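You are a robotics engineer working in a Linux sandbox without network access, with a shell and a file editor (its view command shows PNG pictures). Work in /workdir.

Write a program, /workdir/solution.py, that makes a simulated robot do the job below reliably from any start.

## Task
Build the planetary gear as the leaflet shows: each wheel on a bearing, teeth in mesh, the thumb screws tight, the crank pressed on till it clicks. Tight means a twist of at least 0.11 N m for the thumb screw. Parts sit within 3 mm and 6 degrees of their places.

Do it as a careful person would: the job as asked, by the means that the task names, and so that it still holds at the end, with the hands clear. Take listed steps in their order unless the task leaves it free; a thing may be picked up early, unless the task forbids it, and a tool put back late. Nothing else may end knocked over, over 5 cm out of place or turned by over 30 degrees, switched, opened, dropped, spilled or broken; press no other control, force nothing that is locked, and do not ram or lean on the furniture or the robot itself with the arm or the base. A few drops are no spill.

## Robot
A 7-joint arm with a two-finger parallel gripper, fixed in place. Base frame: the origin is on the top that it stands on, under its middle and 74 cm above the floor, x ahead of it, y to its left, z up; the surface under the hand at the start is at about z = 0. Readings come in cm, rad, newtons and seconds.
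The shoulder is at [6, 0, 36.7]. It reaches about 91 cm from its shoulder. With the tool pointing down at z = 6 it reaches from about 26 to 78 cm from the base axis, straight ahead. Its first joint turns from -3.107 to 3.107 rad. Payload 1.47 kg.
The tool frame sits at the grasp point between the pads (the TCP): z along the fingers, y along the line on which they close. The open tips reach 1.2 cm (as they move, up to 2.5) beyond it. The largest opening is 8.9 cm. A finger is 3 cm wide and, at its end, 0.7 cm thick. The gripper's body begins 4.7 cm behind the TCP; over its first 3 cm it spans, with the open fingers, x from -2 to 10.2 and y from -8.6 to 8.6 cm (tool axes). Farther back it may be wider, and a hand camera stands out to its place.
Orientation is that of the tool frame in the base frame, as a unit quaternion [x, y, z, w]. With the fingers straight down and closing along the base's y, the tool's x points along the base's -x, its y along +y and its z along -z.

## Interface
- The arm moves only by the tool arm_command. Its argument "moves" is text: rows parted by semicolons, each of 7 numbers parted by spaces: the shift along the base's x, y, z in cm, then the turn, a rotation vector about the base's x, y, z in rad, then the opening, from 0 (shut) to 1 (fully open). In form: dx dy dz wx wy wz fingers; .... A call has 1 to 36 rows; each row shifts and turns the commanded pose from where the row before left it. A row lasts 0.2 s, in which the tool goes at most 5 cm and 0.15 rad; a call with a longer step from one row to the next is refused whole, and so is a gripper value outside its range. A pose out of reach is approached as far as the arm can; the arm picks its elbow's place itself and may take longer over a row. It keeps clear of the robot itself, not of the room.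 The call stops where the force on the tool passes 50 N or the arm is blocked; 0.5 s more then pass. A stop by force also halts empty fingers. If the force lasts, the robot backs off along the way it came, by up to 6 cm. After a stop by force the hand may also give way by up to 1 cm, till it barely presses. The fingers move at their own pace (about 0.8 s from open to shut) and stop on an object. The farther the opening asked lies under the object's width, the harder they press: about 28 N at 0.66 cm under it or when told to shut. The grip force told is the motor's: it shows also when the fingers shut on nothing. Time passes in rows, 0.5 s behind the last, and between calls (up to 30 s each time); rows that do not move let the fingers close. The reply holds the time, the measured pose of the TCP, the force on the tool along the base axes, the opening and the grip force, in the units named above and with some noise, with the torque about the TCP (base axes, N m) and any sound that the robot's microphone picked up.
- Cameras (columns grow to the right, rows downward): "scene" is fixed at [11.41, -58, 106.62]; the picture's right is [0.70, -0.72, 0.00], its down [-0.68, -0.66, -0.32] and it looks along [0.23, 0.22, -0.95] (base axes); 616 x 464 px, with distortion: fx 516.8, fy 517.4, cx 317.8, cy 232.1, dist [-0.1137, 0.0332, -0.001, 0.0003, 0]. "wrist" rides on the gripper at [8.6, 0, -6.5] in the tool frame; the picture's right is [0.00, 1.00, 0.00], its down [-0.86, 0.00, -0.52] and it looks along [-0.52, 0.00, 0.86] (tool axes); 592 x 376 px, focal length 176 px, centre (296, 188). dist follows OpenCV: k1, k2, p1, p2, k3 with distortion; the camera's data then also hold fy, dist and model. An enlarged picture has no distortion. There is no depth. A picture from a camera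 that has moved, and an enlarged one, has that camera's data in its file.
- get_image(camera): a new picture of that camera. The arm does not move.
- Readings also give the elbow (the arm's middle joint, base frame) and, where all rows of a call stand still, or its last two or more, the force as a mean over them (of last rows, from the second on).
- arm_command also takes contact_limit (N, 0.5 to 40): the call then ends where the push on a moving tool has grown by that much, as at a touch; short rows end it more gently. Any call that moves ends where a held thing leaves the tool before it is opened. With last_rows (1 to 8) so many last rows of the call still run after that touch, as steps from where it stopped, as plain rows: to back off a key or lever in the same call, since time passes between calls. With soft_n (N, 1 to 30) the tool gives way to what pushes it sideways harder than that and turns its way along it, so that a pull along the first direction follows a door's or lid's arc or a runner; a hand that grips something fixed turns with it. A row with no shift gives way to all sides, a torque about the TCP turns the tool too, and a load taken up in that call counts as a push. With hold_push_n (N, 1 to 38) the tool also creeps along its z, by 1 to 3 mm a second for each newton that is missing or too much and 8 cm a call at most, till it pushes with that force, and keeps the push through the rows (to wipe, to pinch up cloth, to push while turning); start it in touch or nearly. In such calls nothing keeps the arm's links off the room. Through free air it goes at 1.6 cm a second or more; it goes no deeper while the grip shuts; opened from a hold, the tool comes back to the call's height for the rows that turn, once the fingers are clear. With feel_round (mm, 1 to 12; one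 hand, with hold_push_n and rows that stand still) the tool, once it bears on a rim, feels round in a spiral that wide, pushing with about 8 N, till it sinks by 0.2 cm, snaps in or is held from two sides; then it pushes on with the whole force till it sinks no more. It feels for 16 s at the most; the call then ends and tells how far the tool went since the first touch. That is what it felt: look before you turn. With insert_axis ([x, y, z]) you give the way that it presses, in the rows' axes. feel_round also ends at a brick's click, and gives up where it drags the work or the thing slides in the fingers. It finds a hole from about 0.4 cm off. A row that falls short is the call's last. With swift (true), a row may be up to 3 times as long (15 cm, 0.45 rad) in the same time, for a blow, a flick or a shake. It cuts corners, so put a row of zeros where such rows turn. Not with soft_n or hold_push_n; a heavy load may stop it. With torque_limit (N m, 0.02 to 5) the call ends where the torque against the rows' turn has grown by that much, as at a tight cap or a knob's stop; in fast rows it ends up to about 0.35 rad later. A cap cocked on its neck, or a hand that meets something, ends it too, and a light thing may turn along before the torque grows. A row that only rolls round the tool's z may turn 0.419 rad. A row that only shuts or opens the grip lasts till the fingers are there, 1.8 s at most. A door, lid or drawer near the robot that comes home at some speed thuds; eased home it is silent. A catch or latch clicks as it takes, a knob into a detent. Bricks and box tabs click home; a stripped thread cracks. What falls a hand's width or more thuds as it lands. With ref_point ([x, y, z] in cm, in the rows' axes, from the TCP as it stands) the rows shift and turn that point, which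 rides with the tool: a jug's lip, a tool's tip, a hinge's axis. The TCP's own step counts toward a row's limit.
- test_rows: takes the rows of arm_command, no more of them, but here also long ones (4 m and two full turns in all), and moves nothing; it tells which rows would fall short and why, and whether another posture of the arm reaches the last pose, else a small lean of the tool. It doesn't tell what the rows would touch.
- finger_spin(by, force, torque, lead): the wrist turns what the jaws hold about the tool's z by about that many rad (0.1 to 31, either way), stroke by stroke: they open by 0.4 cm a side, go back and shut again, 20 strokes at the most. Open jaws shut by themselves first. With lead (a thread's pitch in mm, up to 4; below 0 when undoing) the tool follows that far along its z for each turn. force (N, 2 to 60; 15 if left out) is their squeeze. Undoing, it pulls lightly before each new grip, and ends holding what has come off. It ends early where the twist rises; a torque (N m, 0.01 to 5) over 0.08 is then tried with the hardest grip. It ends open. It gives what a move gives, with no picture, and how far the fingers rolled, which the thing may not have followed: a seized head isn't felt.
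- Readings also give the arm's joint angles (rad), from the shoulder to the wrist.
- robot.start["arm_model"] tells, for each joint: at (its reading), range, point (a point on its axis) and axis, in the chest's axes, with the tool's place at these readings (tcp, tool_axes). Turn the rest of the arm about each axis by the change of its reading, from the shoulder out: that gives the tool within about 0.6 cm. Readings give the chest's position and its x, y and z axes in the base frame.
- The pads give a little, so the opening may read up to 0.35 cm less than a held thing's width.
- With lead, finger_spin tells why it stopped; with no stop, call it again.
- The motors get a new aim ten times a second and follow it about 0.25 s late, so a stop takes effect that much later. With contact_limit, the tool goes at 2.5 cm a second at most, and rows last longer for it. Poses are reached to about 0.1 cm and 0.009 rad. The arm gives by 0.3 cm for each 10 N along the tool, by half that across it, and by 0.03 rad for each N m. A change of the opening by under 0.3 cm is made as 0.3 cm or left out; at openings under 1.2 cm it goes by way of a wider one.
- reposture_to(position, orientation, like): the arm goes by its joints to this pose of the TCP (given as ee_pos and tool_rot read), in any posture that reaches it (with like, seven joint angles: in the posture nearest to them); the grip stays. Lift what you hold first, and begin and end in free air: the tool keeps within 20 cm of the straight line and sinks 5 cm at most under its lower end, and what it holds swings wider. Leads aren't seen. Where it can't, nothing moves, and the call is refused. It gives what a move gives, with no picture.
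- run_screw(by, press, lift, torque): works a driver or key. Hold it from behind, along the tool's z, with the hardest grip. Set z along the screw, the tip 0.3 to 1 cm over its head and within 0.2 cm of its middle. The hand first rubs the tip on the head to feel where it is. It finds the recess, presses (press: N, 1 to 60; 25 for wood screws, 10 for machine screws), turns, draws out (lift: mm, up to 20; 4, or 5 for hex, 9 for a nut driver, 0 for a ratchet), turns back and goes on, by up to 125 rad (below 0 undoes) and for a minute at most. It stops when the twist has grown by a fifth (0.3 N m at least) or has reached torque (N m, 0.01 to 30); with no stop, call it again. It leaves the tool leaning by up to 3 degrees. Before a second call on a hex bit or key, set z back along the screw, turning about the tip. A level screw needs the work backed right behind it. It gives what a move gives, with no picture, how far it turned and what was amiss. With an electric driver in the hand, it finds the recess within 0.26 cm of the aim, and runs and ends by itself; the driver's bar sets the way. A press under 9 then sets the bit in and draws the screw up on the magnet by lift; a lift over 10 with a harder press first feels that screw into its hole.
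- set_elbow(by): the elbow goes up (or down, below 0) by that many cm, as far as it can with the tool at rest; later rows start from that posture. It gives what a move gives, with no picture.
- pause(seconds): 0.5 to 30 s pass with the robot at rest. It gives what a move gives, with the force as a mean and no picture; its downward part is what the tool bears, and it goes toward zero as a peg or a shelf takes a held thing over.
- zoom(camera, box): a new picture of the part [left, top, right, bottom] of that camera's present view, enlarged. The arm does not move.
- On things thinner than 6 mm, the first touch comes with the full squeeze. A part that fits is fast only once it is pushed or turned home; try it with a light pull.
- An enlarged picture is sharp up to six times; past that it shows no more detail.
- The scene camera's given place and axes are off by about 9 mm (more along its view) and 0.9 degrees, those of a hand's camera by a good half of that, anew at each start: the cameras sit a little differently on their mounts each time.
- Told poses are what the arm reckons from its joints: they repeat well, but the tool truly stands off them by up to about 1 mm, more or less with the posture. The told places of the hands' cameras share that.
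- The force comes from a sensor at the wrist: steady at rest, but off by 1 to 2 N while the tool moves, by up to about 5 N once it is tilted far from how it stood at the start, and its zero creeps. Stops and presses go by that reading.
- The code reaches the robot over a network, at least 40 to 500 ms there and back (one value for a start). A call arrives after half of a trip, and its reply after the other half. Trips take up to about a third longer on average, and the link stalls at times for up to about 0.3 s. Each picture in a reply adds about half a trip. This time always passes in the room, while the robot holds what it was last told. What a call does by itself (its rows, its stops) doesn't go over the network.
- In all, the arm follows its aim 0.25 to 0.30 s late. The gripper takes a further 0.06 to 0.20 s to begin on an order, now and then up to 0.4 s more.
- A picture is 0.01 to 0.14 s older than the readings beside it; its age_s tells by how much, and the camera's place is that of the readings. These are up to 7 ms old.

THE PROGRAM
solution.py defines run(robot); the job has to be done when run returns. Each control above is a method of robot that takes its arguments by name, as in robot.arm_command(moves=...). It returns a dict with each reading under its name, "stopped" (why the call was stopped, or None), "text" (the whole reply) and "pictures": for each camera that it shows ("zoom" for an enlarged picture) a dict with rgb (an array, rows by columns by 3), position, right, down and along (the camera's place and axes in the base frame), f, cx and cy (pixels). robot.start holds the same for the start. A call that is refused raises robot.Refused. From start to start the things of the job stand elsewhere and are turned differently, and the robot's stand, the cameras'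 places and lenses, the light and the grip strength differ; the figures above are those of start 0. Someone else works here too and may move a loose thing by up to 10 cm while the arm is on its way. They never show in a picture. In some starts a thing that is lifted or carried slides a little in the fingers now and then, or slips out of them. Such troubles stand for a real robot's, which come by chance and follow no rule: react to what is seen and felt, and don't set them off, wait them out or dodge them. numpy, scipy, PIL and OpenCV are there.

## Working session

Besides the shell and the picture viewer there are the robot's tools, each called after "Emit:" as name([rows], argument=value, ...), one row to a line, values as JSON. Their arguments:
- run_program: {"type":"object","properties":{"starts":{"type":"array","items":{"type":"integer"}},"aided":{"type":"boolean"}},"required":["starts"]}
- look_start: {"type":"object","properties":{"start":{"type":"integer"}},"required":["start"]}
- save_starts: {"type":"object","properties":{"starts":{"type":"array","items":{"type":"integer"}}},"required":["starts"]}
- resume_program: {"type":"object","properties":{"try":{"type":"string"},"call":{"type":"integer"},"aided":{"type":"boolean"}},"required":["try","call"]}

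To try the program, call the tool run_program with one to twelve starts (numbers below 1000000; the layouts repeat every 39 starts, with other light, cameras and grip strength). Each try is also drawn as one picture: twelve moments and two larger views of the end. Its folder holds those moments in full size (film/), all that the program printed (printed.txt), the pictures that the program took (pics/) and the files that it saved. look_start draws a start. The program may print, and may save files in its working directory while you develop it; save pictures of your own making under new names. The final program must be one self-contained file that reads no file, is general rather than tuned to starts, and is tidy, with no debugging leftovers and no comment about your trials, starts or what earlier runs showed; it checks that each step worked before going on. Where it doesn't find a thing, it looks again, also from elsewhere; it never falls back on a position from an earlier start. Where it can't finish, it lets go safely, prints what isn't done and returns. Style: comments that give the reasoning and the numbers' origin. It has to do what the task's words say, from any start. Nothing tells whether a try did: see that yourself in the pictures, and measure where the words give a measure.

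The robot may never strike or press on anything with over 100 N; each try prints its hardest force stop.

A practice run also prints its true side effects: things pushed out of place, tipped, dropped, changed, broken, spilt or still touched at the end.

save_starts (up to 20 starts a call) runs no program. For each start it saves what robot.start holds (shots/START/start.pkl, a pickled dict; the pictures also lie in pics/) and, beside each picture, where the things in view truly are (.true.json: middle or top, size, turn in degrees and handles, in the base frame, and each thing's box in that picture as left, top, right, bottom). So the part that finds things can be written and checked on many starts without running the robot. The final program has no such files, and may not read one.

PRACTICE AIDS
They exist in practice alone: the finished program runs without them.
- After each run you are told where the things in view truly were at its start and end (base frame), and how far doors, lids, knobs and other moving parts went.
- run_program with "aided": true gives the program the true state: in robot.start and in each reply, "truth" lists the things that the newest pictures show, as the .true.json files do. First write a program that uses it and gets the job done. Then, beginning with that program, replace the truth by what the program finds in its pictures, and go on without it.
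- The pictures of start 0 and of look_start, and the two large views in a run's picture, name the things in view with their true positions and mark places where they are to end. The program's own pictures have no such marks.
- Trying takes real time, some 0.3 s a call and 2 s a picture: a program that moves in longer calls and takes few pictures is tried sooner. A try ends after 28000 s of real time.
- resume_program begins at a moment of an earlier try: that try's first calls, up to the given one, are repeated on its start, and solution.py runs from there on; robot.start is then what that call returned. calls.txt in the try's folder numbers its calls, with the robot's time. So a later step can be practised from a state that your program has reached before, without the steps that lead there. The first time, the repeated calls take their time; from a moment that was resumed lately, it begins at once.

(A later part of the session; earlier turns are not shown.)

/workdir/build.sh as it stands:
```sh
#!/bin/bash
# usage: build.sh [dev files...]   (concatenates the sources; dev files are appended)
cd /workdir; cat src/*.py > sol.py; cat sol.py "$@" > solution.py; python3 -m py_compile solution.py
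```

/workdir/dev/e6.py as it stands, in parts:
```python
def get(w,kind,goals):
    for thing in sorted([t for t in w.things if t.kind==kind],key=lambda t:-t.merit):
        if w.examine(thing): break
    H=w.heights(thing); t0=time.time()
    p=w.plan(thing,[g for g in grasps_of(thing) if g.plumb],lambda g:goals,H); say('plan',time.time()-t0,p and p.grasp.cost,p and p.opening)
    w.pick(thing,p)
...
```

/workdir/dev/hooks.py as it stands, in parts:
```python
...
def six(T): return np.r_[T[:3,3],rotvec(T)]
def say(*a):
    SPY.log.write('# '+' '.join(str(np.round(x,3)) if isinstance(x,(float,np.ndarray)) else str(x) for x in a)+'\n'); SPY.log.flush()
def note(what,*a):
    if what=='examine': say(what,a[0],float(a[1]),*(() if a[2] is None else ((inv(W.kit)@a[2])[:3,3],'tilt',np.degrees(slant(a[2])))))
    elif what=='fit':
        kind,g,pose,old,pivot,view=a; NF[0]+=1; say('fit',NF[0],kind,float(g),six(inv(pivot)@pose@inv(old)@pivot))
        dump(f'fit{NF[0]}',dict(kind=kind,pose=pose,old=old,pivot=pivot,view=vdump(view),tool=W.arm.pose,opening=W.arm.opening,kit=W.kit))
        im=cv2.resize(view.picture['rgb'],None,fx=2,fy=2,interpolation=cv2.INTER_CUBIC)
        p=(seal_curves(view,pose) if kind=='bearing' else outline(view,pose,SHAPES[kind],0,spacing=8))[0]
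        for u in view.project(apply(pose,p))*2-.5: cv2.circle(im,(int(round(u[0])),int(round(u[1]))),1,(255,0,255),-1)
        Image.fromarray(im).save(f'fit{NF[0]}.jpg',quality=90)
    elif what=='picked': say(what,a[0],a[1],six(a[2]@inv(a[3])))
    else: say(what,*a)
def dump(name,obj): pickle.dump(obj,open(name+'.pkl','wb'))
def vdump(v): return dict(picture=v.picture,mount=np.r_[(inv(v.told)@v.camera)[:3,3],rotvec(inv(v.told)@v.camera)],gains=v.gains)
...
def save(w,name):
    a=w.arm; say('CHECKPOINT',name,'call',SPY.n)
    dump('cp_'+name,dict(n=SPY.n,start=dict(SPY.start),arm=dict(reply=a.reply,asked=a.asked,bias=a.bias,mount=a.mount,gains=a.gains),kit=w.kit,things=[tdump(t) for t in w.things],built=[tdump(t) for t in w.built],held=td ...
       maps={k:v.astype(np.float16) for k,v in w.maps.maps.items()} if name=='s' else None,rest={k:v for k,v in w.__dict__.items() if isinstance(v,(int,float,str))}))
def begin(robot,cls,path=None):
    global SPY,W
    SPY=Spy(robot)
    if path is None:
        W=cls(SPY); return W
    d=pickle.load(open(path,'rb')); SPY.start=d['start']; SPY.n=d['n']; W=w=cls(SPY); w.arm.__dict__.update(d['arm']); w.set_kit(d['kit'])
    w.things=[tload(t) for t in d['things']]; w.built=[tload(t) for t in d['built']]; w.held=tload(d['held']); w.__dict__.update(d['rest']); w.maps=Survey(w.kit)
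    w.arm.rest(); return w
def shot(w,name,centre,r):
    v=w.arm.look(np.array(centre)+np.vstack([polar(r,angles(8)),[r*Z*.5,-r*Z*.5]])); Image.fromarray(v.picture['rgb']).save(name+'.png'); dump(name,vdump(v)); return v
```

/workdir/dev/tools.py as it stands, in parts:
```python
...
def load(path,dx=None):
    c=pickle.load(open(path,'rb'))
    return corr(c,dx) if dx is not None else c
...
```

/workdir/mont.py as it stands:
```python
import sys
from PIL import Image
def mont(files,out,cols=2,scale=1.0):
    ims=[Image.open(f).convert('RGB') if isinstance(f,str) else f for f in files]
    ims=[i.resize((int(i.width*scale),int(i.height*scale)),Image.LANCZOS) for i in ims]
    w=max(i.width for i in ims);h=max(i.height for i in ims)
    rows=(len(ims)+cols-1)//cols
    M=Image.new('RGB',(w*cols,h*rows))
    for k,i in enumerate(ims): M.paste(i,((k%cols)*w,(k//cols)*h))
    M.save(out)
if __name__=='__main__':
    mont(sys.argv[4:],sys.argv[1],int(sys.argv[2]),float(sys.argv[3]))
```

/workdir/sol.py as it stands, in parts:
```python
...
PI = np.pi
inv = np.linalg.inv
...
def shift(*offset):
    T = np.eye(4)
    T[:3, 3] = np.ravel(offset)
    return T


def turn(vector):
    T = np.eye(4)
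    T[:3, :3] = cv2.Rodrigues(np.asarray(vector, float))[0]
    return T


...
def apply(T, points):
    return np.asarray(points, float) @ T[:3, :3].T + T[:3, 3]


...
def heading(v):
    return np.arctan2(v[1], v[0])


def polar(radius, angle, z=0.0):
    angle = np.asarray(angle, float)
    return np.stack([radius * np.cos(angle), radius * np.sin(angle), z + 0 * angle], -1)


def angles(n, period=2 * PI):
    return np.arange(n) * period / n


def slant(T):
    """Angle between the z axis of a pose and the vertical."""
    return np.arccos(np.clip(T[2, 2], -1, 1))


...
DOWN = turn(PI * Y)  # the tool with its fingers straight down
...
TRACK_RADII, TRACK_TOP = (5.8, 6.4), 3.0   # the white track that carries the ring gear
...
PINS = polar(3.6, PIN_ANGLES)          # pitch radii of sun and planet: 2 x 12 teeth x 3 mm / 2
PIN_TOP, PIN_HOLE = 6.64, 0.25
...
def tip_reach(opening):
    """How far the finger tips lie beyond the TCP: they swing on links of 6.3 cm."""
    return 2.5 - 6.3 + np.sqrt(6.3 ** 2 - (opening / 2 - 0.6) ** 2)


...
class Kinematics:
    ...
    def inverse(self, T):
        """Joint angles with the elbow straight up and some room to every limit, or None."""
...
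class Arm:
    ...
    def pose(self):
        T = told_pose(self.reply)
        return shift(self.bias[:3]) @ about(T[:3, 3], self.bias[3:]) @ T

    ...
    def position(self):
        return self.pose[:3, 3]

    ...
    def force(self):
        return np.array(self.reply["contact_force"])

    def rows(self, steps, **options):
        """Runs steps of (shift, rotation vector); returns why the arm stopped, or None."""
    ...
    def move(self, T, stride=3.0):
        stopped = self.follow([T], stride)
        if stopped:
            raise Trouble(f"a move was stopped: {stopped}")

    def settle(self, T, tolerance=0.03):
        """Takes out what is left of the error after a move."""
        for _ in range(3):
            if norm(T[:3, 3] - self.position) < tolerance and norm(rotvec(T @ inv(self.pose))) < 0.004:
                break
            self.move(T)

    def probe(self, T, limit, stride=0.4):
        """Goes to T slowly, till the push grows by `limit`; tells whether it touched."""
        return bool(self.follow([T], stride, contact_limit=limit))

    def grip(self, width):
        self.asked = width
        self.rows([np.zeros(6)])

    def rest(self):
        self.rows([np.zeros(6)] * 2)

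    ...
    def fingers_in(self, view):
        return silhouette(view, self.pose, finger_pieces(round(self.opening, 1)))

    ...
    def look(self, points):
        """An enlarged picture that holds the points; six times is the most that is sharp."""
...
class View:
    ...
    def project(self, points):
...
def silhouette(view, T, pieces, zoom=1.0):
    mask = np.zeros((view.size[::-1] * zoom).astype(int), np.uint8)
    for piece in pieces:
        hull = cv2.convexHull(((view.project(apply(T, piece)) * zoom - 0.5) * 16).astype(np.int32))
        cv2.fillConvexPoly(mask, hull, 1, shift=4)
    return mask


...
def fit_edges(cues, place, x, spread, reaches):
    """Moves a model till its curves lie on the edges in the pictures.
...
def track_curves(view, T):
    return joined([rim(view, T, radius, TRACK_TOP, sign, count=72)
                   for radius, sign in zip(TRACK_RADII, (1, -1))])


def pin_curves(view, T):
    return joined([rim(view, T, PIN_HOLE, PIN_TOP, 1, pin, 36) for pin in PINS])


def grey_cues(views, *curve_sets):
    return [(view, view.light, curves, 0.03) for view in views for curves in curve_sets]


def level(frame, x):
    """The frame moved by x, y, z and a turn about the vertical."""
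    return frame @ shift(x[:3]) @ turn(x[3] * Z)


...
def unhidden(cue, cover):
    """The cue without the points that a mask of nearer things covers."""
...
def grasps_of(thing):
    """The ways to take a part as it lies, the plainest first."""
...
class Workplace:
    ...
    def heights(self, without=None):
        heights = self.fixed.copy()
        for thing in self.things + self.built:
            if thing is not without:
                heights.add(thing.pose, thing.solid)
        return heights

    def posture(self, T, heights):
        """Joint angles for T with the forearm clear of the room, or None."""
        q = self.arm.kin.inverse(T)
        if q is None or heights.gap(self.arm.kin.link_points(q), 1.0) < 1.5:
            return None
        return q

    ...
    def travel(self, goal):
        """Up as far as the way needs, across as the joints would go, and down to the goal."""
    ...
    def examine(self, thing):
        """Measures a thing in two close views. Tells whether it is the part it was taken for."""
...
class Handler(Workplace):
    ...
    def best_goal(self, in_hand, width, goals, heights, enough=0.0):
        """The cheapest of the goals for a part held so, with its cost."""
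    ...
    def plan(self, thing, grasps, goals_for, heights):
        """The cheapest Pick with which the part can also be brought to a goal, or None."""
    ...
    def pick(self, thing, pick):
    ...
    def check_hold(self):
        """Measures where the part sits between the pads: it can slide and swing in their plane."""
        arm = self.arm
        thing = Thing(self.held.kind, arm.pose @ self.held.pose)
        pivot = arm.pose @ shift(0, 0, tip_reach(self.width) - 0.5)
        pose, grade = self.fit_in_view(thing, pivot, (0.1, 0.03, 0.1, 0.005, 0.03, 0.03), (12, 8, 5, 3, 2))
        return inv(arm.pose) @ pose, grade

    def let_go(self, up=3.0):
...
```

```bash
cd /workdir && grep -A70 "# entry steps" runs/008_start3/log.txt | head -34 | cut -c1-200 | grep "#"; grep -A7 -E "# entry (feel|hold|soft)" runs/008_start3/log.txt | cut -c1-520 | sed 's/q\[[^]]*\]//'; R=runs/008_start3; python3 mont.py v/a.png 2 1 $R/b0.png $R/b1.png $R/b2.png $R/b3.png
```

```text
# entry steps [ 0.005 -0.039  3.25  -0.003 -0.003 -0.   ]
# step [ 0.027  0.01   3.19  -0.003 -0.003 -0.   ] [ 0.2 -0.2 -0.2]
# step [ 0.013 -0.004  3.09  -0.003 -0.003 -0.   ] [ 0.2  0.  -0.2]
# step [ 0.02   0.003  2.99  -0.003 -0.003 -0.   ] [ 0.1 -0.2  0. ]
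# step [ 0.02   0.031  2.88  -0.003 -0.003 -0.   ] [0.2 0.  0. ]
# step [ 0.     0.037  2.78  -0.001 -0.002 -0.   ] [-0.1  0.6 -0.1]
# step [-0.007  0.058  2.75  -0.001 -0.002 -0.   ] [-0.2  0.8  2.1]
# step [-0.007  0.058  2.74  -0.001 -0.002 -0.   ] [-0.6  0.8  3. ]
# step [-0.002  0.053  2.74  -0.003 -0.003 -0.   ] [-1.6  1.2  5.5]
# step [-0.007  0.053  2.74  -0.003 -0.001 -0.   ] [-2.7  1.3  8. ]
# step [ 0.007  0.039  2.7   -0.003 -0.001 -0.   ] [-3.5  1.3 10.4]
# step [ 0.     0.06   2.51  -0.003 -0.001 -0.   ] [-4.9  1.3 14. ]
# step [-0.007  0.039  2.31  -0.003 -0.001  0.001] [-6.1  0.6 15.4]
# step [ 0.046  0.039  2.09  -0.003 -0.005  0.001] [-7.1  0.6 17.9]
# step [ 0.046  0.039  1.81  -0.003 -0.005  0.001] [-7.2  0.7 18.2]
# step [ 0.06   0.024  1.5   -0.003 -0.005  0.001] [-5.9  0.6 17.8]
# step [ 0.051  0.015  1.191 -0.001 -0.008  0.001] [-6.   0.2 17.8]
# entry feel [ 0.105 -0.028  3.716  0.     0.004 -0.002]
115 arm_com 11 {'contact_limit': 4} t183.6 [48.52 -3.6 9.04] F[0.0 -0.1 -0.2] T[0.0 0.02 -0.02] o2.16 g27.6  stopped in row 2: the force on the tool changed by as much as was asked; the commanded pose now lies on the row's line as far along as the tool got 
# probe [ 0.045 -0.008  3.406  0.     0.004 -0.002] [ 0.  -0.1 -0.2]
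116 arm_com 10 {'hold_push_n': 15 'feel_round': 2} t200.9 [48.57 -3.61 8.72] F[-4.7 1.3 8.6] T[0.02 0.12 -0.08] o2.16 g28.2   
# feel [ 0.079 -0.015  3.086  0.002  0.011  0.016] [-4.7  1.3  8.6]
117 arm_com 10 {'contact_limit': 20} t203.8 [48.76 -3.93 5.51] F[-3.0 -2.0 15.8] T[0.05 0.08 -0.07] o2.23 g26.9   
# press [ 0.328 -0.335 -0.124  0.002 -0.013 -0.02 ] [-3.  -2.  15.8]
118 arm_com 1  t205.3 [48.73 -3.92 5.46] F[-0.1 0.2 -0.3] T[-0.02 -0.01 -0.01] o2.81 g0.0   
--
# entry hold [ 0.062 -0.035  3.741 -0.007 -0.001 -0.   ]
145 arm_com 11 {'contact_limit': 4} t245.2 [45.44 -9.0 8.98] F[-0.2 0.0 0.4] T[0.04 0.0 -0.02] o2.21 g27.7  stopped in row 3: the force on the tool changed by as much as was asked; the commanded pose now lies on the row's line as far along as the tool got 
# probe [ 0.062 -0.063  3.341 -0.007 -0.001 -0.   ] [-0.2  0.   0.4]
146 arm_com 20 {'hold_push_n': 15 'soft_n': 2} t249.9 [45.46 -8.98 8.81] F[-1.3 1.7 14.8] T[0.07 0.03 -0.02] o2.21 g27.4   
# hold [ 0.087 -0.067  3.171 -0.009  0.    -0.   ] [-1.3  1.7 14.8]
147 arm_com 10 {'contact_limit': 20} t252.7 [45.56 -9.0 5.15] F[1.2 1.3 18.2] T[0.23 0.5 -0.01] o2.32 g26.0   
# press [ 0.161 -0.141 -0.489 -0.004 -0.007 -0.   ] [ 1.2  1.3 18.2]
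148 arm_com 1  t254.4 [45.56 -8.98 5.21] F[0.4 0.9 1.7] T[0.03 0.0 -0.01] o2.71 g0.0   
--
# entry soft [-0.027 -0.082  3.676  0.001 -0.002 -0.005]
174 arm_com 11 {'contact_limit': 4} t286.0 [51.5 -8.96 8.93] F[0.1 -0.3 0.6] T[0.04 -0.01 0.0] o2.16 g28.1  stopped in row 3: the force on the tool changed by as much as was asked; the commanded pose now lies on the row's line as far along as the tool got 
# probe [-0.007  0.008  3.276  0.001 -0.002 -0.005] [ 0.1 -0.3  0.6]
175 arm_com 13 {'soft_n': 2 'contact_limit': 20} t289.3 [51.55 -8.96 6.43] F[0.8 -0.9 18.5] T[0.01 -0.03 -0.01] o2.12 g28.1   
# soft [ 0.07  -0.009  0.777 -0.006 -0.013  0.002] [ 0.8 -0.9 18.5]
176 arm_com 4 {'contact_limit': 20} t290.9 [51.45 -8.89 5.15] F[-1.4 0.1 22.9] T[0.1 0.25 0.02] o2.28 g26.0   
# press [-0.058  0.074 -0.504 -0.001 -0.002 -0.   ] [-1.4  0.1 22.9]
177 arm_com 1  t292.4 [51.47 -8.88 5.21] F[-0.7 0.3 3.1] T[-0.01 0.02 0.01] o2.83 g0.1   
```

View /workdir/v/a.png

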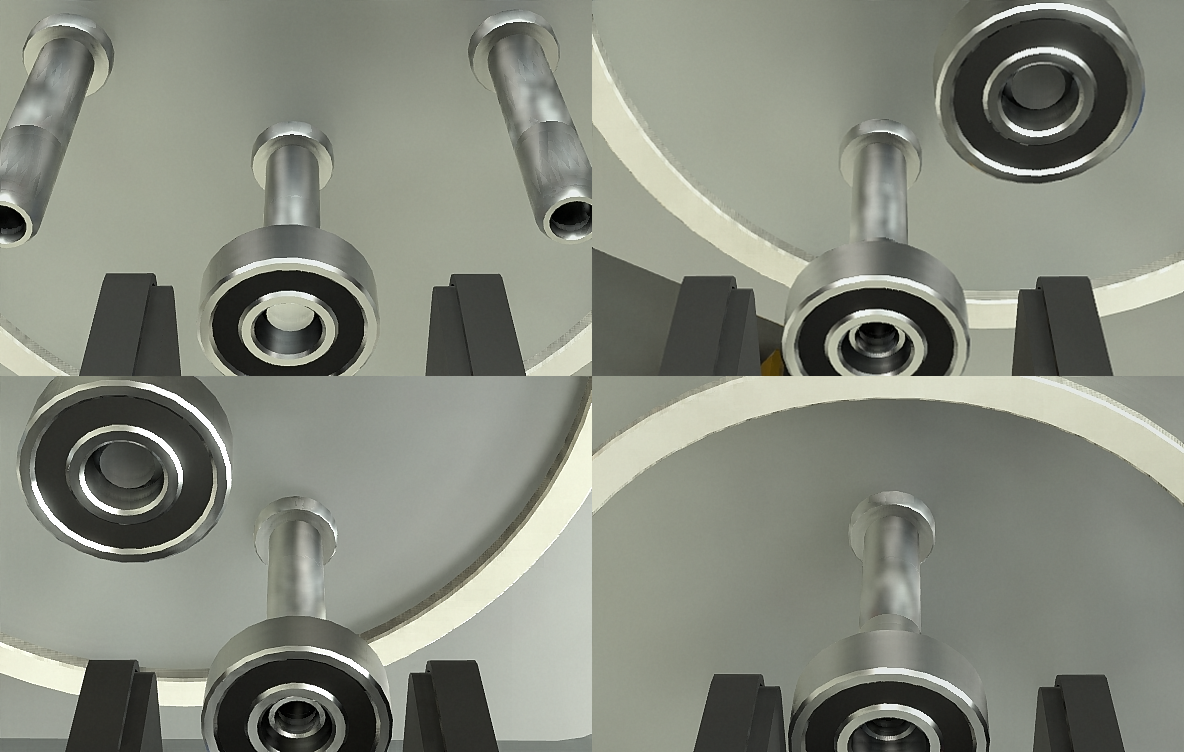

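```bash
cd /workdir && ls runs; ls runs/001*/ runs/002*/ | head -60; ls v
cat > dev/e7.py <<'EOF'
def run(robot):
    w=begin(robot,Handler,'/workdir/runs/007_start3/cp_b.pkl'); arm=w.arm
    for i,pin in enumerate([np.zeros(3),*PINS]):
        arm.grip(1.0)
        goal=w.kit@shift(pin)@turn((PI if i==0 else heading(pin)+PI)*Z)@DOWN@shift(0,0,-tip_reach(1.0))
        goal=min([goal@turn(a*Z) for a in (0,PI)],key=lambda T:abs(arm.kin.inverse(shift(0,0,8)@T)[6]))
        w.travel(shift(0,0,9)@goal); arm.settle(shift(0,0,7.8)@goal)
        def rel(): return six(inv(w.kit@shift(pin))@arm.pose@shift(0,0,tip_reach(1.0)))[:3]
        arm.probe(shift(0,0,3.5)@goal,3); say('touch',i,rel(),arm.force)
        for k in range(26):
            arm.rows([np.r_[0,0,-.2,0,0,0],np.zeros(6),np.zeros(6)]); say('step',rel(),arm.force,arm.reply.get('sound',''))
            if arm.force[2]>38 or arm.reply['stopped']: break
        arm.move(shift(0,0,10)@goal); arm.grip(5); shot(w,f'b{i}',apply(w.kit,pin+4*Z),3)
    w.arm.rest(); save(w,'b')
EOF
./build.sh dev/hooks.py dev/e7.py
```

```text
002_start0
003_start13
004_start0
005_start1
005_start19
006_start0
006_start10
006_start12
006_start16
006_start17
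006_start2
006_start3
006_start4
006_start6
006_start8
007_start3
008_start3
runs/002_start0/:
calls.txt
film
film.png
pics
printed.txt
solution.py
z0.png
z1.png
z2.png
z3.png
z4.png
z5.png
z6.png
z7.png
z8.png
a.png
b.pngls: cannot access 'runs/001*/': No such file or directory
```

Emit:
resume_program(try="007_start3", call=158, aided=true)

```text
start 3: the program ran to its end; ended at 419 s after 128 calls; force stops 0; side effects: none; picture: runs/009_start3/film.png
truly, at the start (base frame, cm): skate bearing middle [21.0, -22.2, 1.8], turned 0.0 degrees; skate bearing middle [26.5, -22.2, 1.8], turned 0.0 degrees; skate bearing middle [32.0, -22.2, 1.8], turned 0.0 degrees; skate bearing middle [37.5, -22.2, 1.8], turned 0.0 degrees; planet gear middle [21.7, -15.2, 1.5], turned 0.0 degrees; brass spacer middle [67.0, -22.9, 1.9], turned -33.0 degrees; planet gear middle [33.2, -28.7, 1.2], turned -101.0 degrees; brass spacer middle [75.2, -10.3, 1.9], turned 32.0 degrees; planet gear middle [47.1, 4.5, 1.5], turned -169.0 degrees; brass spacer middle [74.4, -28.0, 1.1], turned 102.0 degrees; sun gear middle [49.0, -21.3, 4.1], turned -23.0 degrees; ring gear middle [29.0, -3.2, 1.6], turned 0.0 degrees; carrier bridge middle [67.0, -2.8, 1.2], turned 0.0 degrees; thumb screw middle [69.2, -11.1, 1.7], turned 46.0 degrees; thumb screw middle [70.6, 4.3, 1.7], turned 177.0 degrees; thumb screw middle [59.3, 0.9, 1.7], turned -98.0 degrees
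truly, at the end (base frame, cm): skate bearing middle [48.8, -3.7, 6.2], turned -11.0 degrees; skate bearing middle [45.6, -9.0, 3.4], turned 63.0 degrees; skate bearing middle [48.8, -7.3, 3.4], turned 145.0 degrees; skate bearing middle [51.9, -9.1, 3.4], turned 12.0 degrees; planet gear middle [21.9, -15.2, 1.5], turned 0.0 degrees; brass spacer middle [67.2, -22.9, 1.9], turned -33.0 degrees; planet gear middle [33.3, -28.7, 1.2], turned -103.0 degrees; brass spacer middle [75.4, -10.3, 1.9], turned 32.0 degrees; planet gear middle [47.3, 4.5, 1.5], turned -169.0 degrees; brass spacer middle [74.4, -28.0, 1.1], turned 102.0 degrees; sun gear middle [49.2, -21.3, 4.1], turned -23.0 degrees; ring gear middle [29.2, -3.2, 1.6], turned 0.0 degrees; carrier bridge middle [67.2, -2.8, 1.2], turned 0.0 degrees; thumb screw middle [69.4, -11.1, 1.7], turned 46.0 degrees; thumb screw middle [70.8, 4.3, 1.7], turned 177.0 degrees; thumb screw middle [59.5, 0.9, 1.7], turned -98.0 degrees
```

```bash
cd /workdir; grep "^#" runs/009_start3/log.txt | cut -c1-120; grep -B1 -A1 "stopped" runs/009_start3/log.txt | grep -v "^#" | cut -c1-250 | sed 's/q\[[^]]*\]//' | head -20; R=runs/009_start3; python3 mont.py v/a.png 2 0.8 $R/b0.png $R/b1.png $R/b2.png $R/b3.png
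```

```text
# touch 0 [0.029 0.066 6.65 ] [0.1 0.2 0.3]
# step [0.019 0.066 6.65 ] [-2.1  0.   4.9] 
# step [0.014 0.066 6.65 ] [-4.   0.4  9.9] 
# step [0.034 0.066 6.63 ] [-6.   1.  14.2] 
# step [0.059 0.056 6.6  ] [-8.   1.1 19.4] 
# step [0.064 0.046 6.6  ] [-8.3  2.6 21.3] 
# step [0.049 0.046 6.53 ] [-10.8   1.9  25.4] 
# step [0.039 0.066 6.27 ] [-10.2   1.8  25.2] 
# step [0.054 0.036 6.06 ] [-9.4  2.7 24.6] 
# step [0.079 0.066 5.87 ] [-10.4   1.6  25.1] 
# step [0.054 0.016 5.66 ] [-9.8  2.5 24.8] 
# step [0.079 0.041 5.51 ] [-9.6  2.6 24.2] 
# step [0.074 0.046 5.34 ] [-8.4  2.  24.2] 
# step [0.089 0.026 5.12 ] [-9.   2.4 24.4] 
# step [0.064 0.056 4.9  ] [-7.9  1.7 24.2] 
# step [0.084 0.046 4.67 ] [-8.3  1.7 24.5] 
# step [0.099 0.066 4.5  ] [-8.3  1.6 24.3] 
# step [0.094 0.046 4.33 ] [-8.1  1.6 24.4] 
# step [0.094 0.026 4.03 ] [-7.5  1.4 24.2] 
# step [0.094 0.036 3.83 ] [-7.6  1.6 24.3] 
# step [0.104 0.036 3.74 ] [-8.4  1.8 25.8] 
# step [0.114 0.041 3.73 ] [-10.4   1.8  31.4] 
# step [0.114 0.031 3.73 ] [-12.7   2.2  36.2] 
# step [0.119 0.026 3.73 ] [-14.9   2.4  41.1] 
# touch 1 [ 0.032 -0.069  7.26 ] [ 0.2 -0.2  0. ]
# step [ 0.042 -0.069  7.22 ] [-1.3  0.2  4.1] 
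# step [ 0.049 -0.069  7.22 ] [-1.7 -1.1  6.7] 
# step [ 0.069 -0.069  7.21 ] [-3.3 -0.6 11.4] 
# step [ 0.129 -0.079  7.16 ] [-4.7 -0.6 15.1] 
# step [ 0.366 -0.096  7.04 ] [-1.4 -0.1 16.1] 
# step [ 0.346 -0.096  7.05 ] [-3.6  0.5 20.8] 
# step [ 0.353 -0.1    7.01 ] [-5.3  0.5 24.5] 
# step [ 0.353 -0.09   6.84 ] [-5.5  0.6 25.2] 
# step [ 0.383 -0.11   6.58 ] [-5.4  0.6 24. ] 
# step [ 0.403 -0.11   6.56 ] [-7.2  0.5 28.1] 
# step [ 0.423 -0.11   6.55 ] [-8.9  0.8 32.6] 
# step [ 0.459 -0.089  6.59 ] [-10.7   0.5  37.7] 
# step [ 0.473 -0.086  6.59 ] [-11.    1.3  41.2] 
# touch 2 [-0.001  0.002  7.21 ] [0.1 0.2 0.6]
# step [-0.015 -0.004  7.21 ] [-1.7  0.5  5.2] 
# step [-0.005 -0.004  7.2  ] [-3.6  1.1 10.2] 
# step [-0.015 -0.024  7.04 ] [-4.6  1.  11.8] 
# step [-0.005 -0.034  7.04 ] [-6.   1.3 15.4] 
# step [ 0.005 -0.044  7.03 ] [-8.   1.8 20.4] 
# step [ 0.001 -0.075  6.87 ] [-8.7  1.5 21.8] 
# step [ 0.021 -0.075  6.82 ] [-11.    2.1  26.3] 
# step [ 0.057 -0.079  6.59 ] [-8.9  1.3 24.4] 
# step [ 0.067 -0.109  6.4  ] [-8.8  1.2 25.2] 
# step [ 0.047 -0.089  6.2  ] [-8.6  1.1 25.3] 
# step [ 0.067 -0.109  6.01 ] [-8.9  1.3 25.5] 
# step [ 0.067 -0.079  5.83 ] [-8.9  1.2 25.3] 
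# step [ 0.087 -0.109  5.65 ] [-8.5  1.7 25. ] 
# step [ 0.107 -0.089  5.44 ] [-8.4  1.6 25.2] 
# step [ 0.117 -0.089  5.19 ] [-8.3  1.6 25.2] 
# step [ 0.117 -0.109  5.01 ] [-8.   1.4 25.2] 
# step [ 0.117 -0.119  4.81 ] [-8.4  1.4 25. ] 
# step [ 0.117 -0.129  4.6  ] [-8.1  0.9 24.8] 
# step [ 0.137 -0.119  4.35 ] [-8.2  1.1 24.7] 
# step [ 0.117 -0.099  4.23 ] [-8.2  0.6 24.8] 
# step [ 0.131 -0.087  4.05 ] [-7.   0.2 24.6] 
# step [ 0.145 -0.094  3.86 ] [-8.1  0.7 25.3] 
# step [ 0.141 -0.097  3.71 ] [-8.1  0.3 26.7] 
# step [ 0.155 -0.114  3.71 ] [-11.    0.9  32.9] 
# step [ 0.159 -0.108  3.71 ] [-11.8   0.6  37.3] 
# step [ 0.179 -0.118  3.71 ] [-13.8   1.2  42.5] 
# touch 3 [-0.023 -0.025  7.22 ] [-0.1  0.2  0.7]
# step [-0.023 -0.025  7.22 ] [-2.1  0.6  4.9] 
# step [-0.018 -0.023  7.22 ] [-4.2  1.   9.6] 
# step [ 0.017 -0.035  7.18 ] [-5.5  1.1 13. ] 
# step [ 0.021 -0.031  7.17 ] [-5.8  0.9 15.1] 
# step [ 0.041 -0.021  7.15 ] [-7.9  1.1 19.3] 
# step [ 0.047 -0.015  7.13 ] [-10.1   1.7  24.2] 
# step [ 0.027 -0.005  7.09 ] [-12.    2.1  28.4] 
# step [ 0.036 -0.009  7.05 ] [-13.5   2.6  31.7] 
# step [ 0.066 -0.009  6.86 ] [-13.7   2.4  31.5] 
# step [ 0.057 -0.005  6.64 ] [-12.8   3.1  30.9] 
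# step [0.133 0.009 6.37 ] [-11.9   2.4  30. ] 
# step [0.196 0.036 6.28 ] [-10.6   3.4  32.2] 
# step [0.21  0.045 6.26 ] [-11.4   3.6  33.8] 
# step [0.26  0.015 5.88 ] [-10.2   2.7  30.3] 
# step [ 0.25  -0.005  5.7  ] [-10.7   3.2  31.5] 
# step [0.27  0.005 5.53 ] [-10.6   3.2  31.4] 
# step [0.274 0.021 5.21 ] [-9.7  2.9 30. ] 
# step [0.29  0.015 5.05 ] [-10.    3.1  30.8] 
# step [0.29  0.013 4.92 ] [-10.4   3.   31.2] 
# step [0.29  0.033 4.72 ] [-10.5   2.9  31.3] 
# step [ 0.298 -0.005  4.54 ] [-9.4  2.2 30.5] 
# step [ 0.308 -0.015  4.33 ] [-9.   2.4 30.4] 
# step [0.298 0.005 4.07 ] [-8.8  2.2 30.1] 
# step [ 0.338 -0.005  3.91 ] [-8.8  2.1 30.3] 
# step [ 0.318 -0.025  3.7  ] [-9.7  2.3 31.9] 
# step [ 0.324 -0.019  3.7  ] [-11.7   3.2  36.1] 
# CHECKPOINT b call 286
164 arm_com 1  t251.9 [48.46 -7.15 10.28] F[0.2 0.1 -0.2] T[-0.01 0.02 -0.01] o0.92 g0.0   
165 arm_com 11 {'contact_limit': 3} t253.5 [48.49 -7.13 9.13] F[0.1 0.2 0.3] T[-0.02 0.0 -0.02] o0.92 g0.1  stopped in row 5: the force on the tool changed by as much as was asked; the commanded pose now lies on the r
--
197 arm_com 1  t296.7 [48.46 -3.64 10.37] F[-0.2 0.3 -0.2] T[-0.04 -0.03 -0.02] o1.03 g0.0   
198 arm_com 11 {'contact_limit': 3} t298.1 [48.49 -3.68 9.74] F[0.2 -0.2 0.0] T[0.04 0.03 -0.01] o1.03 g0.2  stopped in row 3: the force on the tool changed by as much as was asked; the commanded pose now lies on the ro
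--
219 arm_com 1  t328.3 [45.34 -9.01 10.2] F[0.0 -0.1 0.1] T[0.03 0.01 -0.01] o0.97 g0.1   
220 arm_com 11 {'contact_limit': 3} t329.7 [45.36 -9.0 9.69] F[0.1 0.2 0.6] T[0.0 -0.01 -0.02] o0.97 g0.0  stopped in row 3: the force on the tool changed by as much as was asked; the commanded pose now lies on the ro
--
255 arm_com 1  t377.2 [51.57 -9.02 10.28] F[0.1 -0.2 -0.1] T[0.03 0.01 -0.01] o0.92 g0.1   
256 arm_com 11 {'contact_limit': 3} t378.6 [51.58 -9.04 9.7] F[-0.1 0.2 0.7] T[0.03 -0.02 0.0] o0.92 g0.1  stopped in row 3: the force on the tool changed by as much as was asked; the commanded pose now lies on the row
```

View /workdir/v/a.png

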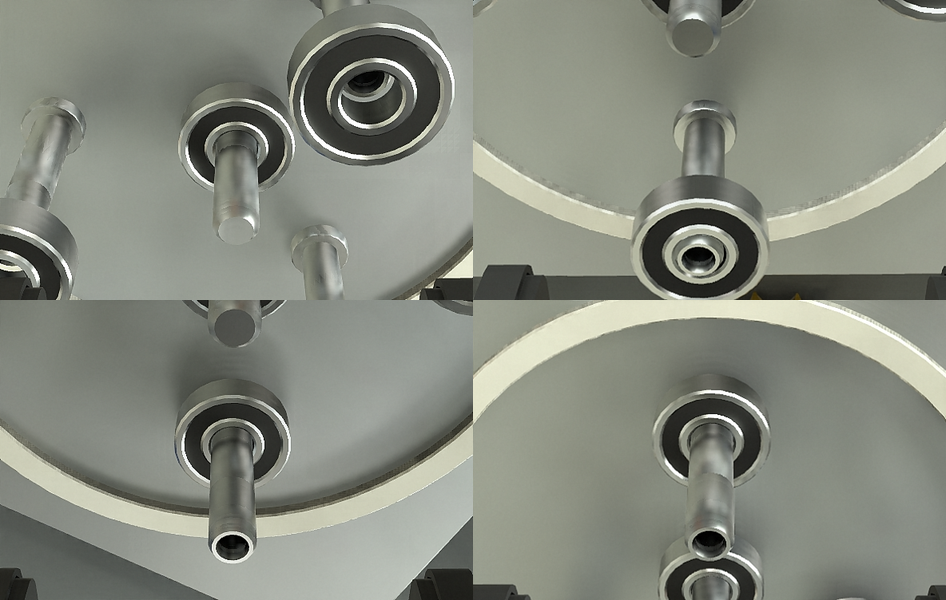

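```bash
cd /workdir && python3 - <<'EOF'
import json
for t in json.load(open('shots/3/pics/000_scene.true.json'))['things']:
    if t['name'] in('gear base','planet gear','hand crank'): print(t)
print(json.load(open('shots/3/pics/000_scene.true.json')).keys())
EOF
cat > src/75_fit.py <<'EOF'
# ---------------------------------------------------------------- putting parts in their places

class Fitter(Handler):
    """Brings a held part down onto its seat, and presses it home if it is a tight fit."""

    def locate(self):
        """Measures the base anew from where the hand is: the mat can creep, and the arm's own
        error differs by a millimetre from posture to posture."""
        arm = self.arm
        view = arm.look(apply(self.kit, np.vstack([polar(6.8, angles(12), TRACK_TOP), PINS + PIN_TOP * Z])))
        cover = arm.fingers_in(view)
        if self.held:
            cover |= silhouette(view, arm.pose @ self.held.pose, self.held.solid)
        track, pins = grey_cues([view], track_curves, pin_curves)
        low = high = cover
        for thing in self.built:
            mask = silhouette(view, thing.pose, thing.solid)
            low, high = low | mask, high | mask if thing.kind in ("sun", "screw") else high
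        x, share = fit_edges([unhidden(track, low), unhidden(pins, high)], lambda x: level(self.kit, x), np.zeros(4),
                             np.array([0.2, 0.2, 0.1, 0.01]), (8, 5, 3, 2, 2))
        note("locate", x, share, view)
        return level(self.kit, x), share

    def push(self, seat, limit, zero, stride=0.35):
        """Pushes straight down in short steps till the TCP bottoms at the height `seat`, or till
        the force reaches the limit. Tells whether it bottomed there.

        Under a vertical load the arm springs outwards and would drag the mat along, so each
        step also gives way to the side force."""
        arm = self.arm
        for _ in range(40):
            force, height = arm.force - zero, arm.position[2]
            if force[2] > limit:
                break
            step = np.clip((limit + 1 - force[2]) * 0.04, 0.06, stride)   # the arm yields 0.4 mm/N
            if arm.rows([np.r_[np.clip(0.03 * force[:2], -0.15, 0.15), -step, 0, 0, 0], np.zeros(6), np.zeros(6)]):
                break
            note("step", arm.position[2] - seat, arm.force - zero, arm.position[:2], arm.reply.get("sound", ""))
            bottomed = height - arm.position[2] < 0.3 * step and arm.force[2] - zero[2] > force[2] + 10 * step
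            if bottomed and arm.position[2] < seat + 0.18:
                return True
        return arm.position[2] < seat + 0.18
EOF
python3 - <<'EOF'
import re
p='/workdir/dev/hooks.py'; s=open(p).read()
s=s.replace("    elif what=='picked'","""    elif what=='locate':
        NF[0]+=1; say(what,NF[0],a[0],float(a[1])); dump(f'loc{NF[0]}',dict(view=vdump(a[2]),kit=W.kit,x=a[0]))
        view=a[2]; im=cv2.resize(view.picture['rgb'],None,fx=2,fy=2,interpolation=cv2.INTER_CUBIC); T=level(W.kit,a[0])
        for u in view.project(apply(T,np.vstack([track_curves(view,T)[0],pin_curves(view,T)[0][::3]])))*2-.5: cv2.circle(im,(int(round(u[0])),int(round(u[1]))),1,(255,0,255),-1)
        Image.fromarray(im).save(f'loc{NF[0]}.jpg',quality=90)
    elif what=='picked'""")
open(p,'w').write(s)
EOF
cat > dev/xp.py <<'EOF'
def get(w,kind,goals,standing=False):
    for thing in sorted([t for t in w.things if t.kind==kind],key=lambda t:-t.merit):
        if w.examine(thing) and slant(thing.pose)<0.7: break
    H=w.heights(thing); t0=time.time()
    p=w.plan(thing,[g for g in grasps_of(thing) if g.plumb],lambda g:goals,H); say('plan',time.time()-t0,p and p.grasp.cost,p and p.opening)
    w.pick(thing,p)
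def put(w,goals,entry,press=None,hover=2.5,limit=12):
    arm=w.arm; c,goal=w.best_goal(w.held.pose,w.width,goals,w.heights()); say('goal',c)
    w.travel(shift(0,0,entry+hover)@goal@inv(w.held.pose))
    h,g=w.check_hold(); kit,share=w.locate(); goal=kit@inv(w.kit)@goal
    T=goal@inv(h); arm.move(shift(0,0,entry+.2)@T); arm.settle(shift(0,0,entry+.2)@T); arm.rest(); zero=arm.force
    def rel(): return six(inv(kit)@arm.pose@h)-six(inv(kit)@goal)
    say('entry',rel()[:3])
    arm.probe(shift(0,0,-.3)@T,3); say('probe',rel()[:3],arm.force)
    ok=w.push(T[2,3],limit,zero,.2); say('pushed',ok,rel()[:3],arm.force)
    left=arm.position[2]-T[2,3]
    arm.rows([np.r_[0,0,.035*max(0,arm.force[2]-zero[2]),0,0,0]])
    t=w.let_go(.1); t.pose=goal; w.built.append(t)
    if not ok and press:
        op,top=press
        P=goal@shift(0,0,top); P[:3,:3]=T[:3,:3]; P=P@shift(0,0,-tip_reach(op))
        arm.move(shift(0,0,left+.6)@shift(*(T-P)[:2,3],0)@P); arm.grip(op); arm.settle(shift(0,0,left+.6)@P,.06); arm.rest(); zero=arm.force
        arm.probe(shift(0,0,-.3)@P,3)
        ok=w.push(P[2,3],44,zero); say('pressed',ok,arm.position-P[:3,3],arm.force)
    arm.move(shift(0,0,14-arm.position[2])@arm.pose)
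    return t
EOF
cat > dev/e8.py <<'EOF'
def run(robot):
    w=begin(robot,Fitter,'/workdir/runs/007_start3/cp_s.pkl')
    for i,pin in enumerate([np.zeros(3),*PINS]):
        goals=[w.kit@shift(pin+3.05*Z)@turn(a*Z) for a in angles(24)]
        get(w,'bearing',goals); put(w,goals,PIN_TOP-3.05,(1.45,.7)); shot(w,f'b{i}',apply(w.kit,pin+4*Z),3)
    w.arm.rest(); save(w,'b')
    for i,pin in enumerate(PINS):
        goals=[w.kit@shift(pin+3.05*Z)@turn(a*Z) for a in angles(12)]
        get(w,'planet',goals); put(w,goals,PIN_TOP-3.05,(1.6,1.4),3.2); shot(w,f'p{i}',apply(w.kit,pin+4*Z),4)
    w.arm.rest(); save(w,'p')
EOF
./build.sh dev/hooks.py dev/xp.py dev/e8.py
```

```text
{'name': 'planet gear', 'centre': [21.7, -15.2, 1.5], 'size': [4.2, 4.2, 1.4], 'yaw': 0.0, 'tilt': 0, 'foot_top_z': [0.8, 2.2], 'box': [226, 153, 242, 167]}
{'name': 'planet gear', 'centre': [33.2, -28.7, 1.2], 'size': [4.2, 4.2, 1.4], 'yaw': -101.0, 'tilt': 14, 'foot_top_z': [-0.1, 2.4], 'box': [205, 204, 222, 220]}
{'name': 'planet gear', 'centre': [47.1, 4.5, 1.5], 'size': [4.2, 4.2, 1.4], 'yaw': -169.0, 'tilt': 0, 'foot_top_z': [0.8, 2.2], 'box': [343, 172, 359, 187]}
dict_keys(['time_s', 'things'])
```

Emit:
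resume_program(try="007_start3", call=48, aided=true)

```text
start 3: the program crashed; ended at 239 s after 106 calls; force stops 0; side effects: none; picture: runs/010_start3/film.png
truly, at the start (base frame, cm): skate bearing middle [21.0, -22.2, 1.8], turned 0.0 degrees; skate bearing middle [26.5, -22.2, 1.8], turned 0.0 degrees; skate bearing middle [32.0, -22.2, 1.8], turned 0.0 degrees; skate bearing middle [37.5, -22.2, 1.8], turned 0.0 degrees; planet gear middle [21.7, -15.2, 1.5], turned 0.0 degrees; brass spacer middle [67.0, -22.9, 1.9], turned -33.0 degrees; planet gear middle [33.2, -28.7, 1.2], turned -101.0 degrees; brass spacer middle [75.2, -10.3, 1.9], turned 32.0 degrees; planet gear middle [47.1, 4.5, 1.5], turned -169.0 degrees; brass spacer middle [74.4, -28.0, 1.1], turned 102.0 degrees; sun gear middle [49.0, -21.3, 4.1], turned -23.0 degrees; ring gear middle [29.0, -3.2, 1.6], turned 0.0 degrees; carrier bridge middle [67.0, -2.8, 1.2], turned 0.0 degrees; thumb screw middle [69.2, -11.1, 1.7], turned 46.0 degrees; thumb screw middle [70.6, 4.3, 1.7], turned 177.0 degrees; thumb screw middle [59.3, 0.9, 1.7], turned -98.0 degrees
truly, at the end (base frame, cm): skate bearing middle [47.9, -3.3, 3.4], turned 122.0 degrees; skate bearing middle [26.5, -22.2, 1.8], turned 0.0 degrees; skate bearing middle [48.2, -6.9, 5.7], turned 126.0 degrees; skate bearing middle [37.5, -22.2, 1.8], turned 0.0 degrees; planet gear middle [21.7, -15.2, 1.5], turned 0.0 degrees; brass spacer middle [67.0, -22.9, 1.9], turned -33.0 degrees; planet gear middle [33.2, -28.7, 1.2], turned -101.0 degrees; brass spacer middle [75.2, -10.3, 1.9], turned 32.0 degrees; planet gear middle [47.1, 4.5, 1.5], turned -169.0 degrees; brass spacer middle [74.4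, -28.0, 1.1], turned 102.0 degrees; sun gear middle [49.0, -21.3, 4.1], turned -23.0 degrees; ring gear middle [29.0, -3.2, 1.6], turned 0.0 degrees; carrier bridge middle [67.0, -2.8, 1.2], turned 0.0 degrees; thumb screw middle [69.2, -11.1, 1.7], turned 46.0 degrees; thumb screw middle [70.6, 4.3, 1.7], turned 177.0 degrees; thumb screw middle [59.3, 0.9, 1.7], turned -98.0 degrees
Traceback (most recent call last):
  File "solution.py", line 1624, in run
    get(w,'bearing',goals); put(w,goals,PIN_TOP-3.05,(1.45,.7)); shot(w,f'b{i}',apply(w.kit,pin+4*Z),3)
                            ~~~^^^^^^^^^^^^^^^^^^^^^^^^^^^^^^^^
  File "solution.py", line 1618, in put
    arm.move(shift(0,0,14-arm.position[2])@arm.pose)
    ~~~~~~~~^^^^^^^^^^^^^^^^^^^^^^^^^^^^^^^^^^^^^^^^
  File "solution.py", line 353, in move
    raise Trouble(f"a move was stopped: {stopped}")
<run_path>.Trouble: a move was stopped: stopped in row 3: the held thing left the tool; the commanded pose is now the measured one
```

```bash
cd /workdir; grep "^#" runs/010_start3/log.txt | grep -v -E "examine|plan |goal|picked" | cut -c3-100 | awk '/^step/{n++; if(n<=24||n>=70)print; next}{print}' | head -150
```

```text
fit 1 bearing 0.969 [ 0.018  0.017 -0.    -0.    -0.     0.   ]
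fit 2 bearing 0.656 [-0.02  -0.038  0.     0.    -0.002  0.003]
locate 3 [ 0.01  -0.011  0.008  0.   ] 0.934
entry [ 0.032 -0.046  3.754]
probe [0.002 0.004 2.864] [ 0.2  0.6 -1.4]
step 2.854 [-2.5  1.7  3.3] [48.605 -7.054] 
step 2.854 [-3.4  1.3  7.3] [48.605 -7.054] 
step 2.824 [-4.1  0.9 10.4] [48.605 -7.044] 
step 2.714 [-2.2  1.  10.1] [48.595 -7.044] 
step 2.684 [-1.1  0.1 10.5] [48.585 -7.034] 
step 2.684 [-2.6  0.5 13.5] [48.585 -7.034] 
pushed False [0.011 0.02  2.684] [-2.6  0.3 13.5]
step 2.732 [-2.6  0.7  7. ] [48.555 -7.134] 
step 2.662 [ 0.5  0.4 11.1] [48.745 -7.154] 
step 2.622 [-1.7  1.  18.5] [48.865 -7.134] 
step 2.272 [-0.9  0.7 17.6] [48.885 -7.144] 
step 2.322 [-3.5  0.9 26.2] [48.915 -7.134] 
step 2.262 [-7.1  0.7 33.5] [48.765 -7.164] 
pressed False [0.298 0.022 2.312] [1.1 0.5 2.7]
fit 4 bearing 0.938 [ 0.023 -0.101 -0.    -0.    -0.    -0.   ]
fit 5 bearing 0.604 [ 0.001  0.005  0.02   0.     0.007 -0.   ]
locate 6 [ 0.038 -0.017 -0.006  0.   ] 0.924
entry [-0.045  0.014  3.687]
probe [-0.021  0.047  3.567] [ 1.5  0.9 -1.6]
step 3.587 [-0.7  0.9  3. ] [48.575 -3.484] 
step 3.547 [-2.8  1.   8. ] [48.615 -3.494] 
step 3.527 [-3.6  0.  12.2] [48.625 -3.484] 
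pushed False [0.027 0.04  3.527] [-3.7  0.  11.7]
step 3.416 [-2.2  0.1  6.7] [48.635 -3.594] 
step 3.396 [-3.8  1.3 13.7] [48.655 -3.584] 
step 3.346 [-3.4  0.8 19. ] [48.655 -3.564] 
step 3.106 [-3.6  0.1 21.1] [48.655 -3.554] 
step 2.916 [-3.3  0.5 24. ] [48.655 -3.574] 
step 2.546 [-2.1  0.1 24.3] [48.645 -3.564] 
step 2.236 [-1.3  1.2 23.7] [48.635 -3.554] 
step 1.916 [-0.5  0.6 23.8] [48.615 -3.574] 
step 1.546 [-0.2  0.2 23.8] [48.615 -3.544] 
pressed True [ 0.031  0.039 -0.014] [-3.7 -0.6 35.1]
```

```bash
cd /workdir && L=runs/010_start3/log.txt; sed 's/q\[[^]]*\]//' $L | grep -v "^# step" | sed -n '38,62p' | cut -c1-230; echo ...; sed 's/q\[[^]]*\]//' $L | tail -22 | grep -v "^# step" | cut -c1-230; ls runs/010_start3/film; R=runs/010_start3; python3 mont.py v/a.png 2 0.7 $R/loc3.jpg $R/loc6.jpg $R/b0.png
```

```text
77 arm_com 3  t134.3 [48.53 -7.11 8.58] F[-2.5 1.5 3.3] T[0.07 0.05 -0.02] o2.16 g28.2   
78 arm_com 3  t135.7 [48.53 -7.11 8.58] F[-3.4 1.1 7.3] T[0.05 0.09 -0.01] o2.16 g28.1   
79 arm_com 3  t137.0 [48.53 -7.1 8.55] F[-4.1 0.7 10.4] T[0.02 0.07 -0.02] o2.16 g28.3   
80 arm_com 3  t138.4 [48.52 -7.1 8.44] F[-2.2 0.8 10.1] T[0.01 0.05 -0.01] o2.16 g27.7   
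81 arm_com 3  t139.7 [48.51 -7.09 8.41] F[-1.1 -0.1 10.5] T[0.01 0.04 -0.01] o2.16 g28.0   
82 arm_com 3  t141.1 [48.51 -7.09 8.41] F[-2.6 0.3 13.5] T[-0.02 0.04 -0.01] o2.16 g27.3   
# pushed False [0.011 0.02  2.684] [-2.6  0.3 13.5]
83 arm_com 1  t142.0 [48.51 -7.09 8.41] F[3.0 -0.8 1.2] T[-0.02 -0.05 0.0] o2.16 g28.7   
84 arm_com 1  t143.6 [48.22 -6.98 8.22] F[0.5 -0.4 0.1] T[0.06 0.05 -0.01] o2.76 g0.0   
85 arm_com 1  t144.6 [48.22 -7.01 8.33] F[0.0 0.2 -0.1] T[-0.03 0.0 -0.01] o2.76 g0.1   
86 arm_com 1  t145.5 [48.49 -7.08 9.54] F[0.3 0.0 -0.1] T[0.0 0.05 -0.02] o2.76 g0.1   
87 arm_com 1  t146.9 [48.48 -7.1 9.51] F[0.2 0.0 -0.2] T[0.01 0.04 -0.02] o1.47 g0.1   
88 arm_com 1  t147.8 [48.47 -7.22 9.51] F[0.3 0.2 -0.1] T[-0.02 0.06 0.0] o1.47 g0.1   
89 arm_com 1  t148.8 [48.46 -7.21 9.49] F[-0.1 -0.1 0.0] T[0.02 -0.01 -0.01] o1.47 g0.1   
90 arm_com 2  t149.9 [48.46 -7.21 9.49] F[0.0 0.0 0.1] T[0.01 0.0 -0.01] o1.47 g0.0   
91 arm_com 9 {'contact_limit': 3} t151.3 [48.47 -7.19 8.98] F[-0.2 0.0 0.2] T[-0.01 -0.02 -0.01] o1.47 g0.0  stopped in row 3: the force on the tool changed by as much as was asked; the commanded pose now lies on the row's line as
92 arm_com 3  t152.6 [48.48 -7.19 8.97] F[-2.6 0.7 7.1] T[-0.01 0.09 -0.01] o1.47 g0.1   
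93 arm_com 3  t154.5 [48.67 -7.21 8.9] F[0.5 0.4 11.2] T[0.02 0.11 -0.01] o1.45 g0.1   
94 arm_com 3  t155.9 [48.79 -7.19 8.86] F[-1.7 1.0 18.6] T[0.02 0.08 -0.01] o1.47 g1.0   
95 arm_com 3  t157.7 [48.81 -7.2 8.51] F[-0.9 0.7 17.7] T[0.1 -0.16 0.01] o1.52 g2.0   
96 arm_com 3  t159.7 [48.84 -7.19 8.56] F[-3.5 0.9 26.3] T[0.03 0.23 -0.03] o0.99 g2.4   
97 arm_com 3  t161.6 [48.69 -7.22 8.5] F[-7.1 0.7 33.6] T[0.03 0.37 0.03] o1.15 g4.6   
98 arm_com 3  t163.0 [48.78 -7.19 8.55] F[1.1 0.5 2.7] T[-0.01 -0.07 -0.02] o1.03 g0.0  stopped in row 2: the held thing left the tool; the commanded pose is now the measured one 
# pressed False [0.298 0.022 2.312] [1.1 0.5 2.7]
99 arm_com 2  t164.1 [48.58 -7.13 13.97] F[0.2 0.4 -0.1] T[-0.07 0.03 -0.01] o1.45 g0.2   
...
144 arm_com 3  t225.1 [48.57 -3.62 8.77] F[-2.1 0.1 24.0] T[0.04 0.07 -0.02] o1.13 g3.6   
145 arm_com 3  t226.4 [48.56 -3.61 8.46] F[-1.3 1.2 23.4] T[0.1 0.05 -0.01] o1.13 g3.5   
146 arm_com 3  t227.7 [48.54 -3.63 8.14] F[-0.5 0.6 23.5] T[0.01 -0.02 -0.01] o1.13 g4.0   
147 arm_com 3  t229.1 [48.54 -3.6 7.77] F[-0.2 0.2 23.5] T[0.01 0.01 -0.02] o1.13 g3.6   
148 arm_com 3  t230.4 [48.54 -3.6 7.48] F[-0.4 0.0 23.9] T[0.05 0.01 -0.02] o1.13 g3.9   
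149 arm_com 3  t231.7 [48.53 -3.6 7.08] F[-0.6 0.7 23.6] T[-0.01 -0.01 -0.01] o1.13 g3.9   
150 arm_com 3  t233.1 [48.55 -3.62 6.79] F[-0.3 0.6 23.5] T[0.02 0.03 -0.01] o1.13 g3.4   
151 arm_com 3  t234.4 [48.55 -3.58 6.36] F[0.1 -1.3 23.6] T[-0.05 0.05 -0.01] o1.13 g3.5   
152 arm_com 3  t235.8 [48.53 -3.59 6.22] F[-1.5 -0.1 26.7] T[0.04 0.06 -0.02] o1.13 g3.4   
153 arm_com 3  t237.1 [48.54 -3.59 6.21] F[-3.7 -0.6 35.1] T[0.05 0.19 -0.02] o1.13 g3.5   
# pressed True [ 0.031  0.039 -0.014] [-3.7 -0.6 35.1]
154 arm_com 3  t238.5 [47.75 -3.49 11.08] F[-0.2 0.1 -0.1] T[0.01 -0.01 -0.01] o1.47 g0.0  stopped in row 3: the held thing left the tool; the commanded pose is now the measured one 
00_0s.png
01_20s.png
02_36s.png
03_53s.png
04_73s.png
05_95s.png
06_108s.png
07_128s.png
08_151s.png
09_178s.png
10_210s.png
11_239s.png
```

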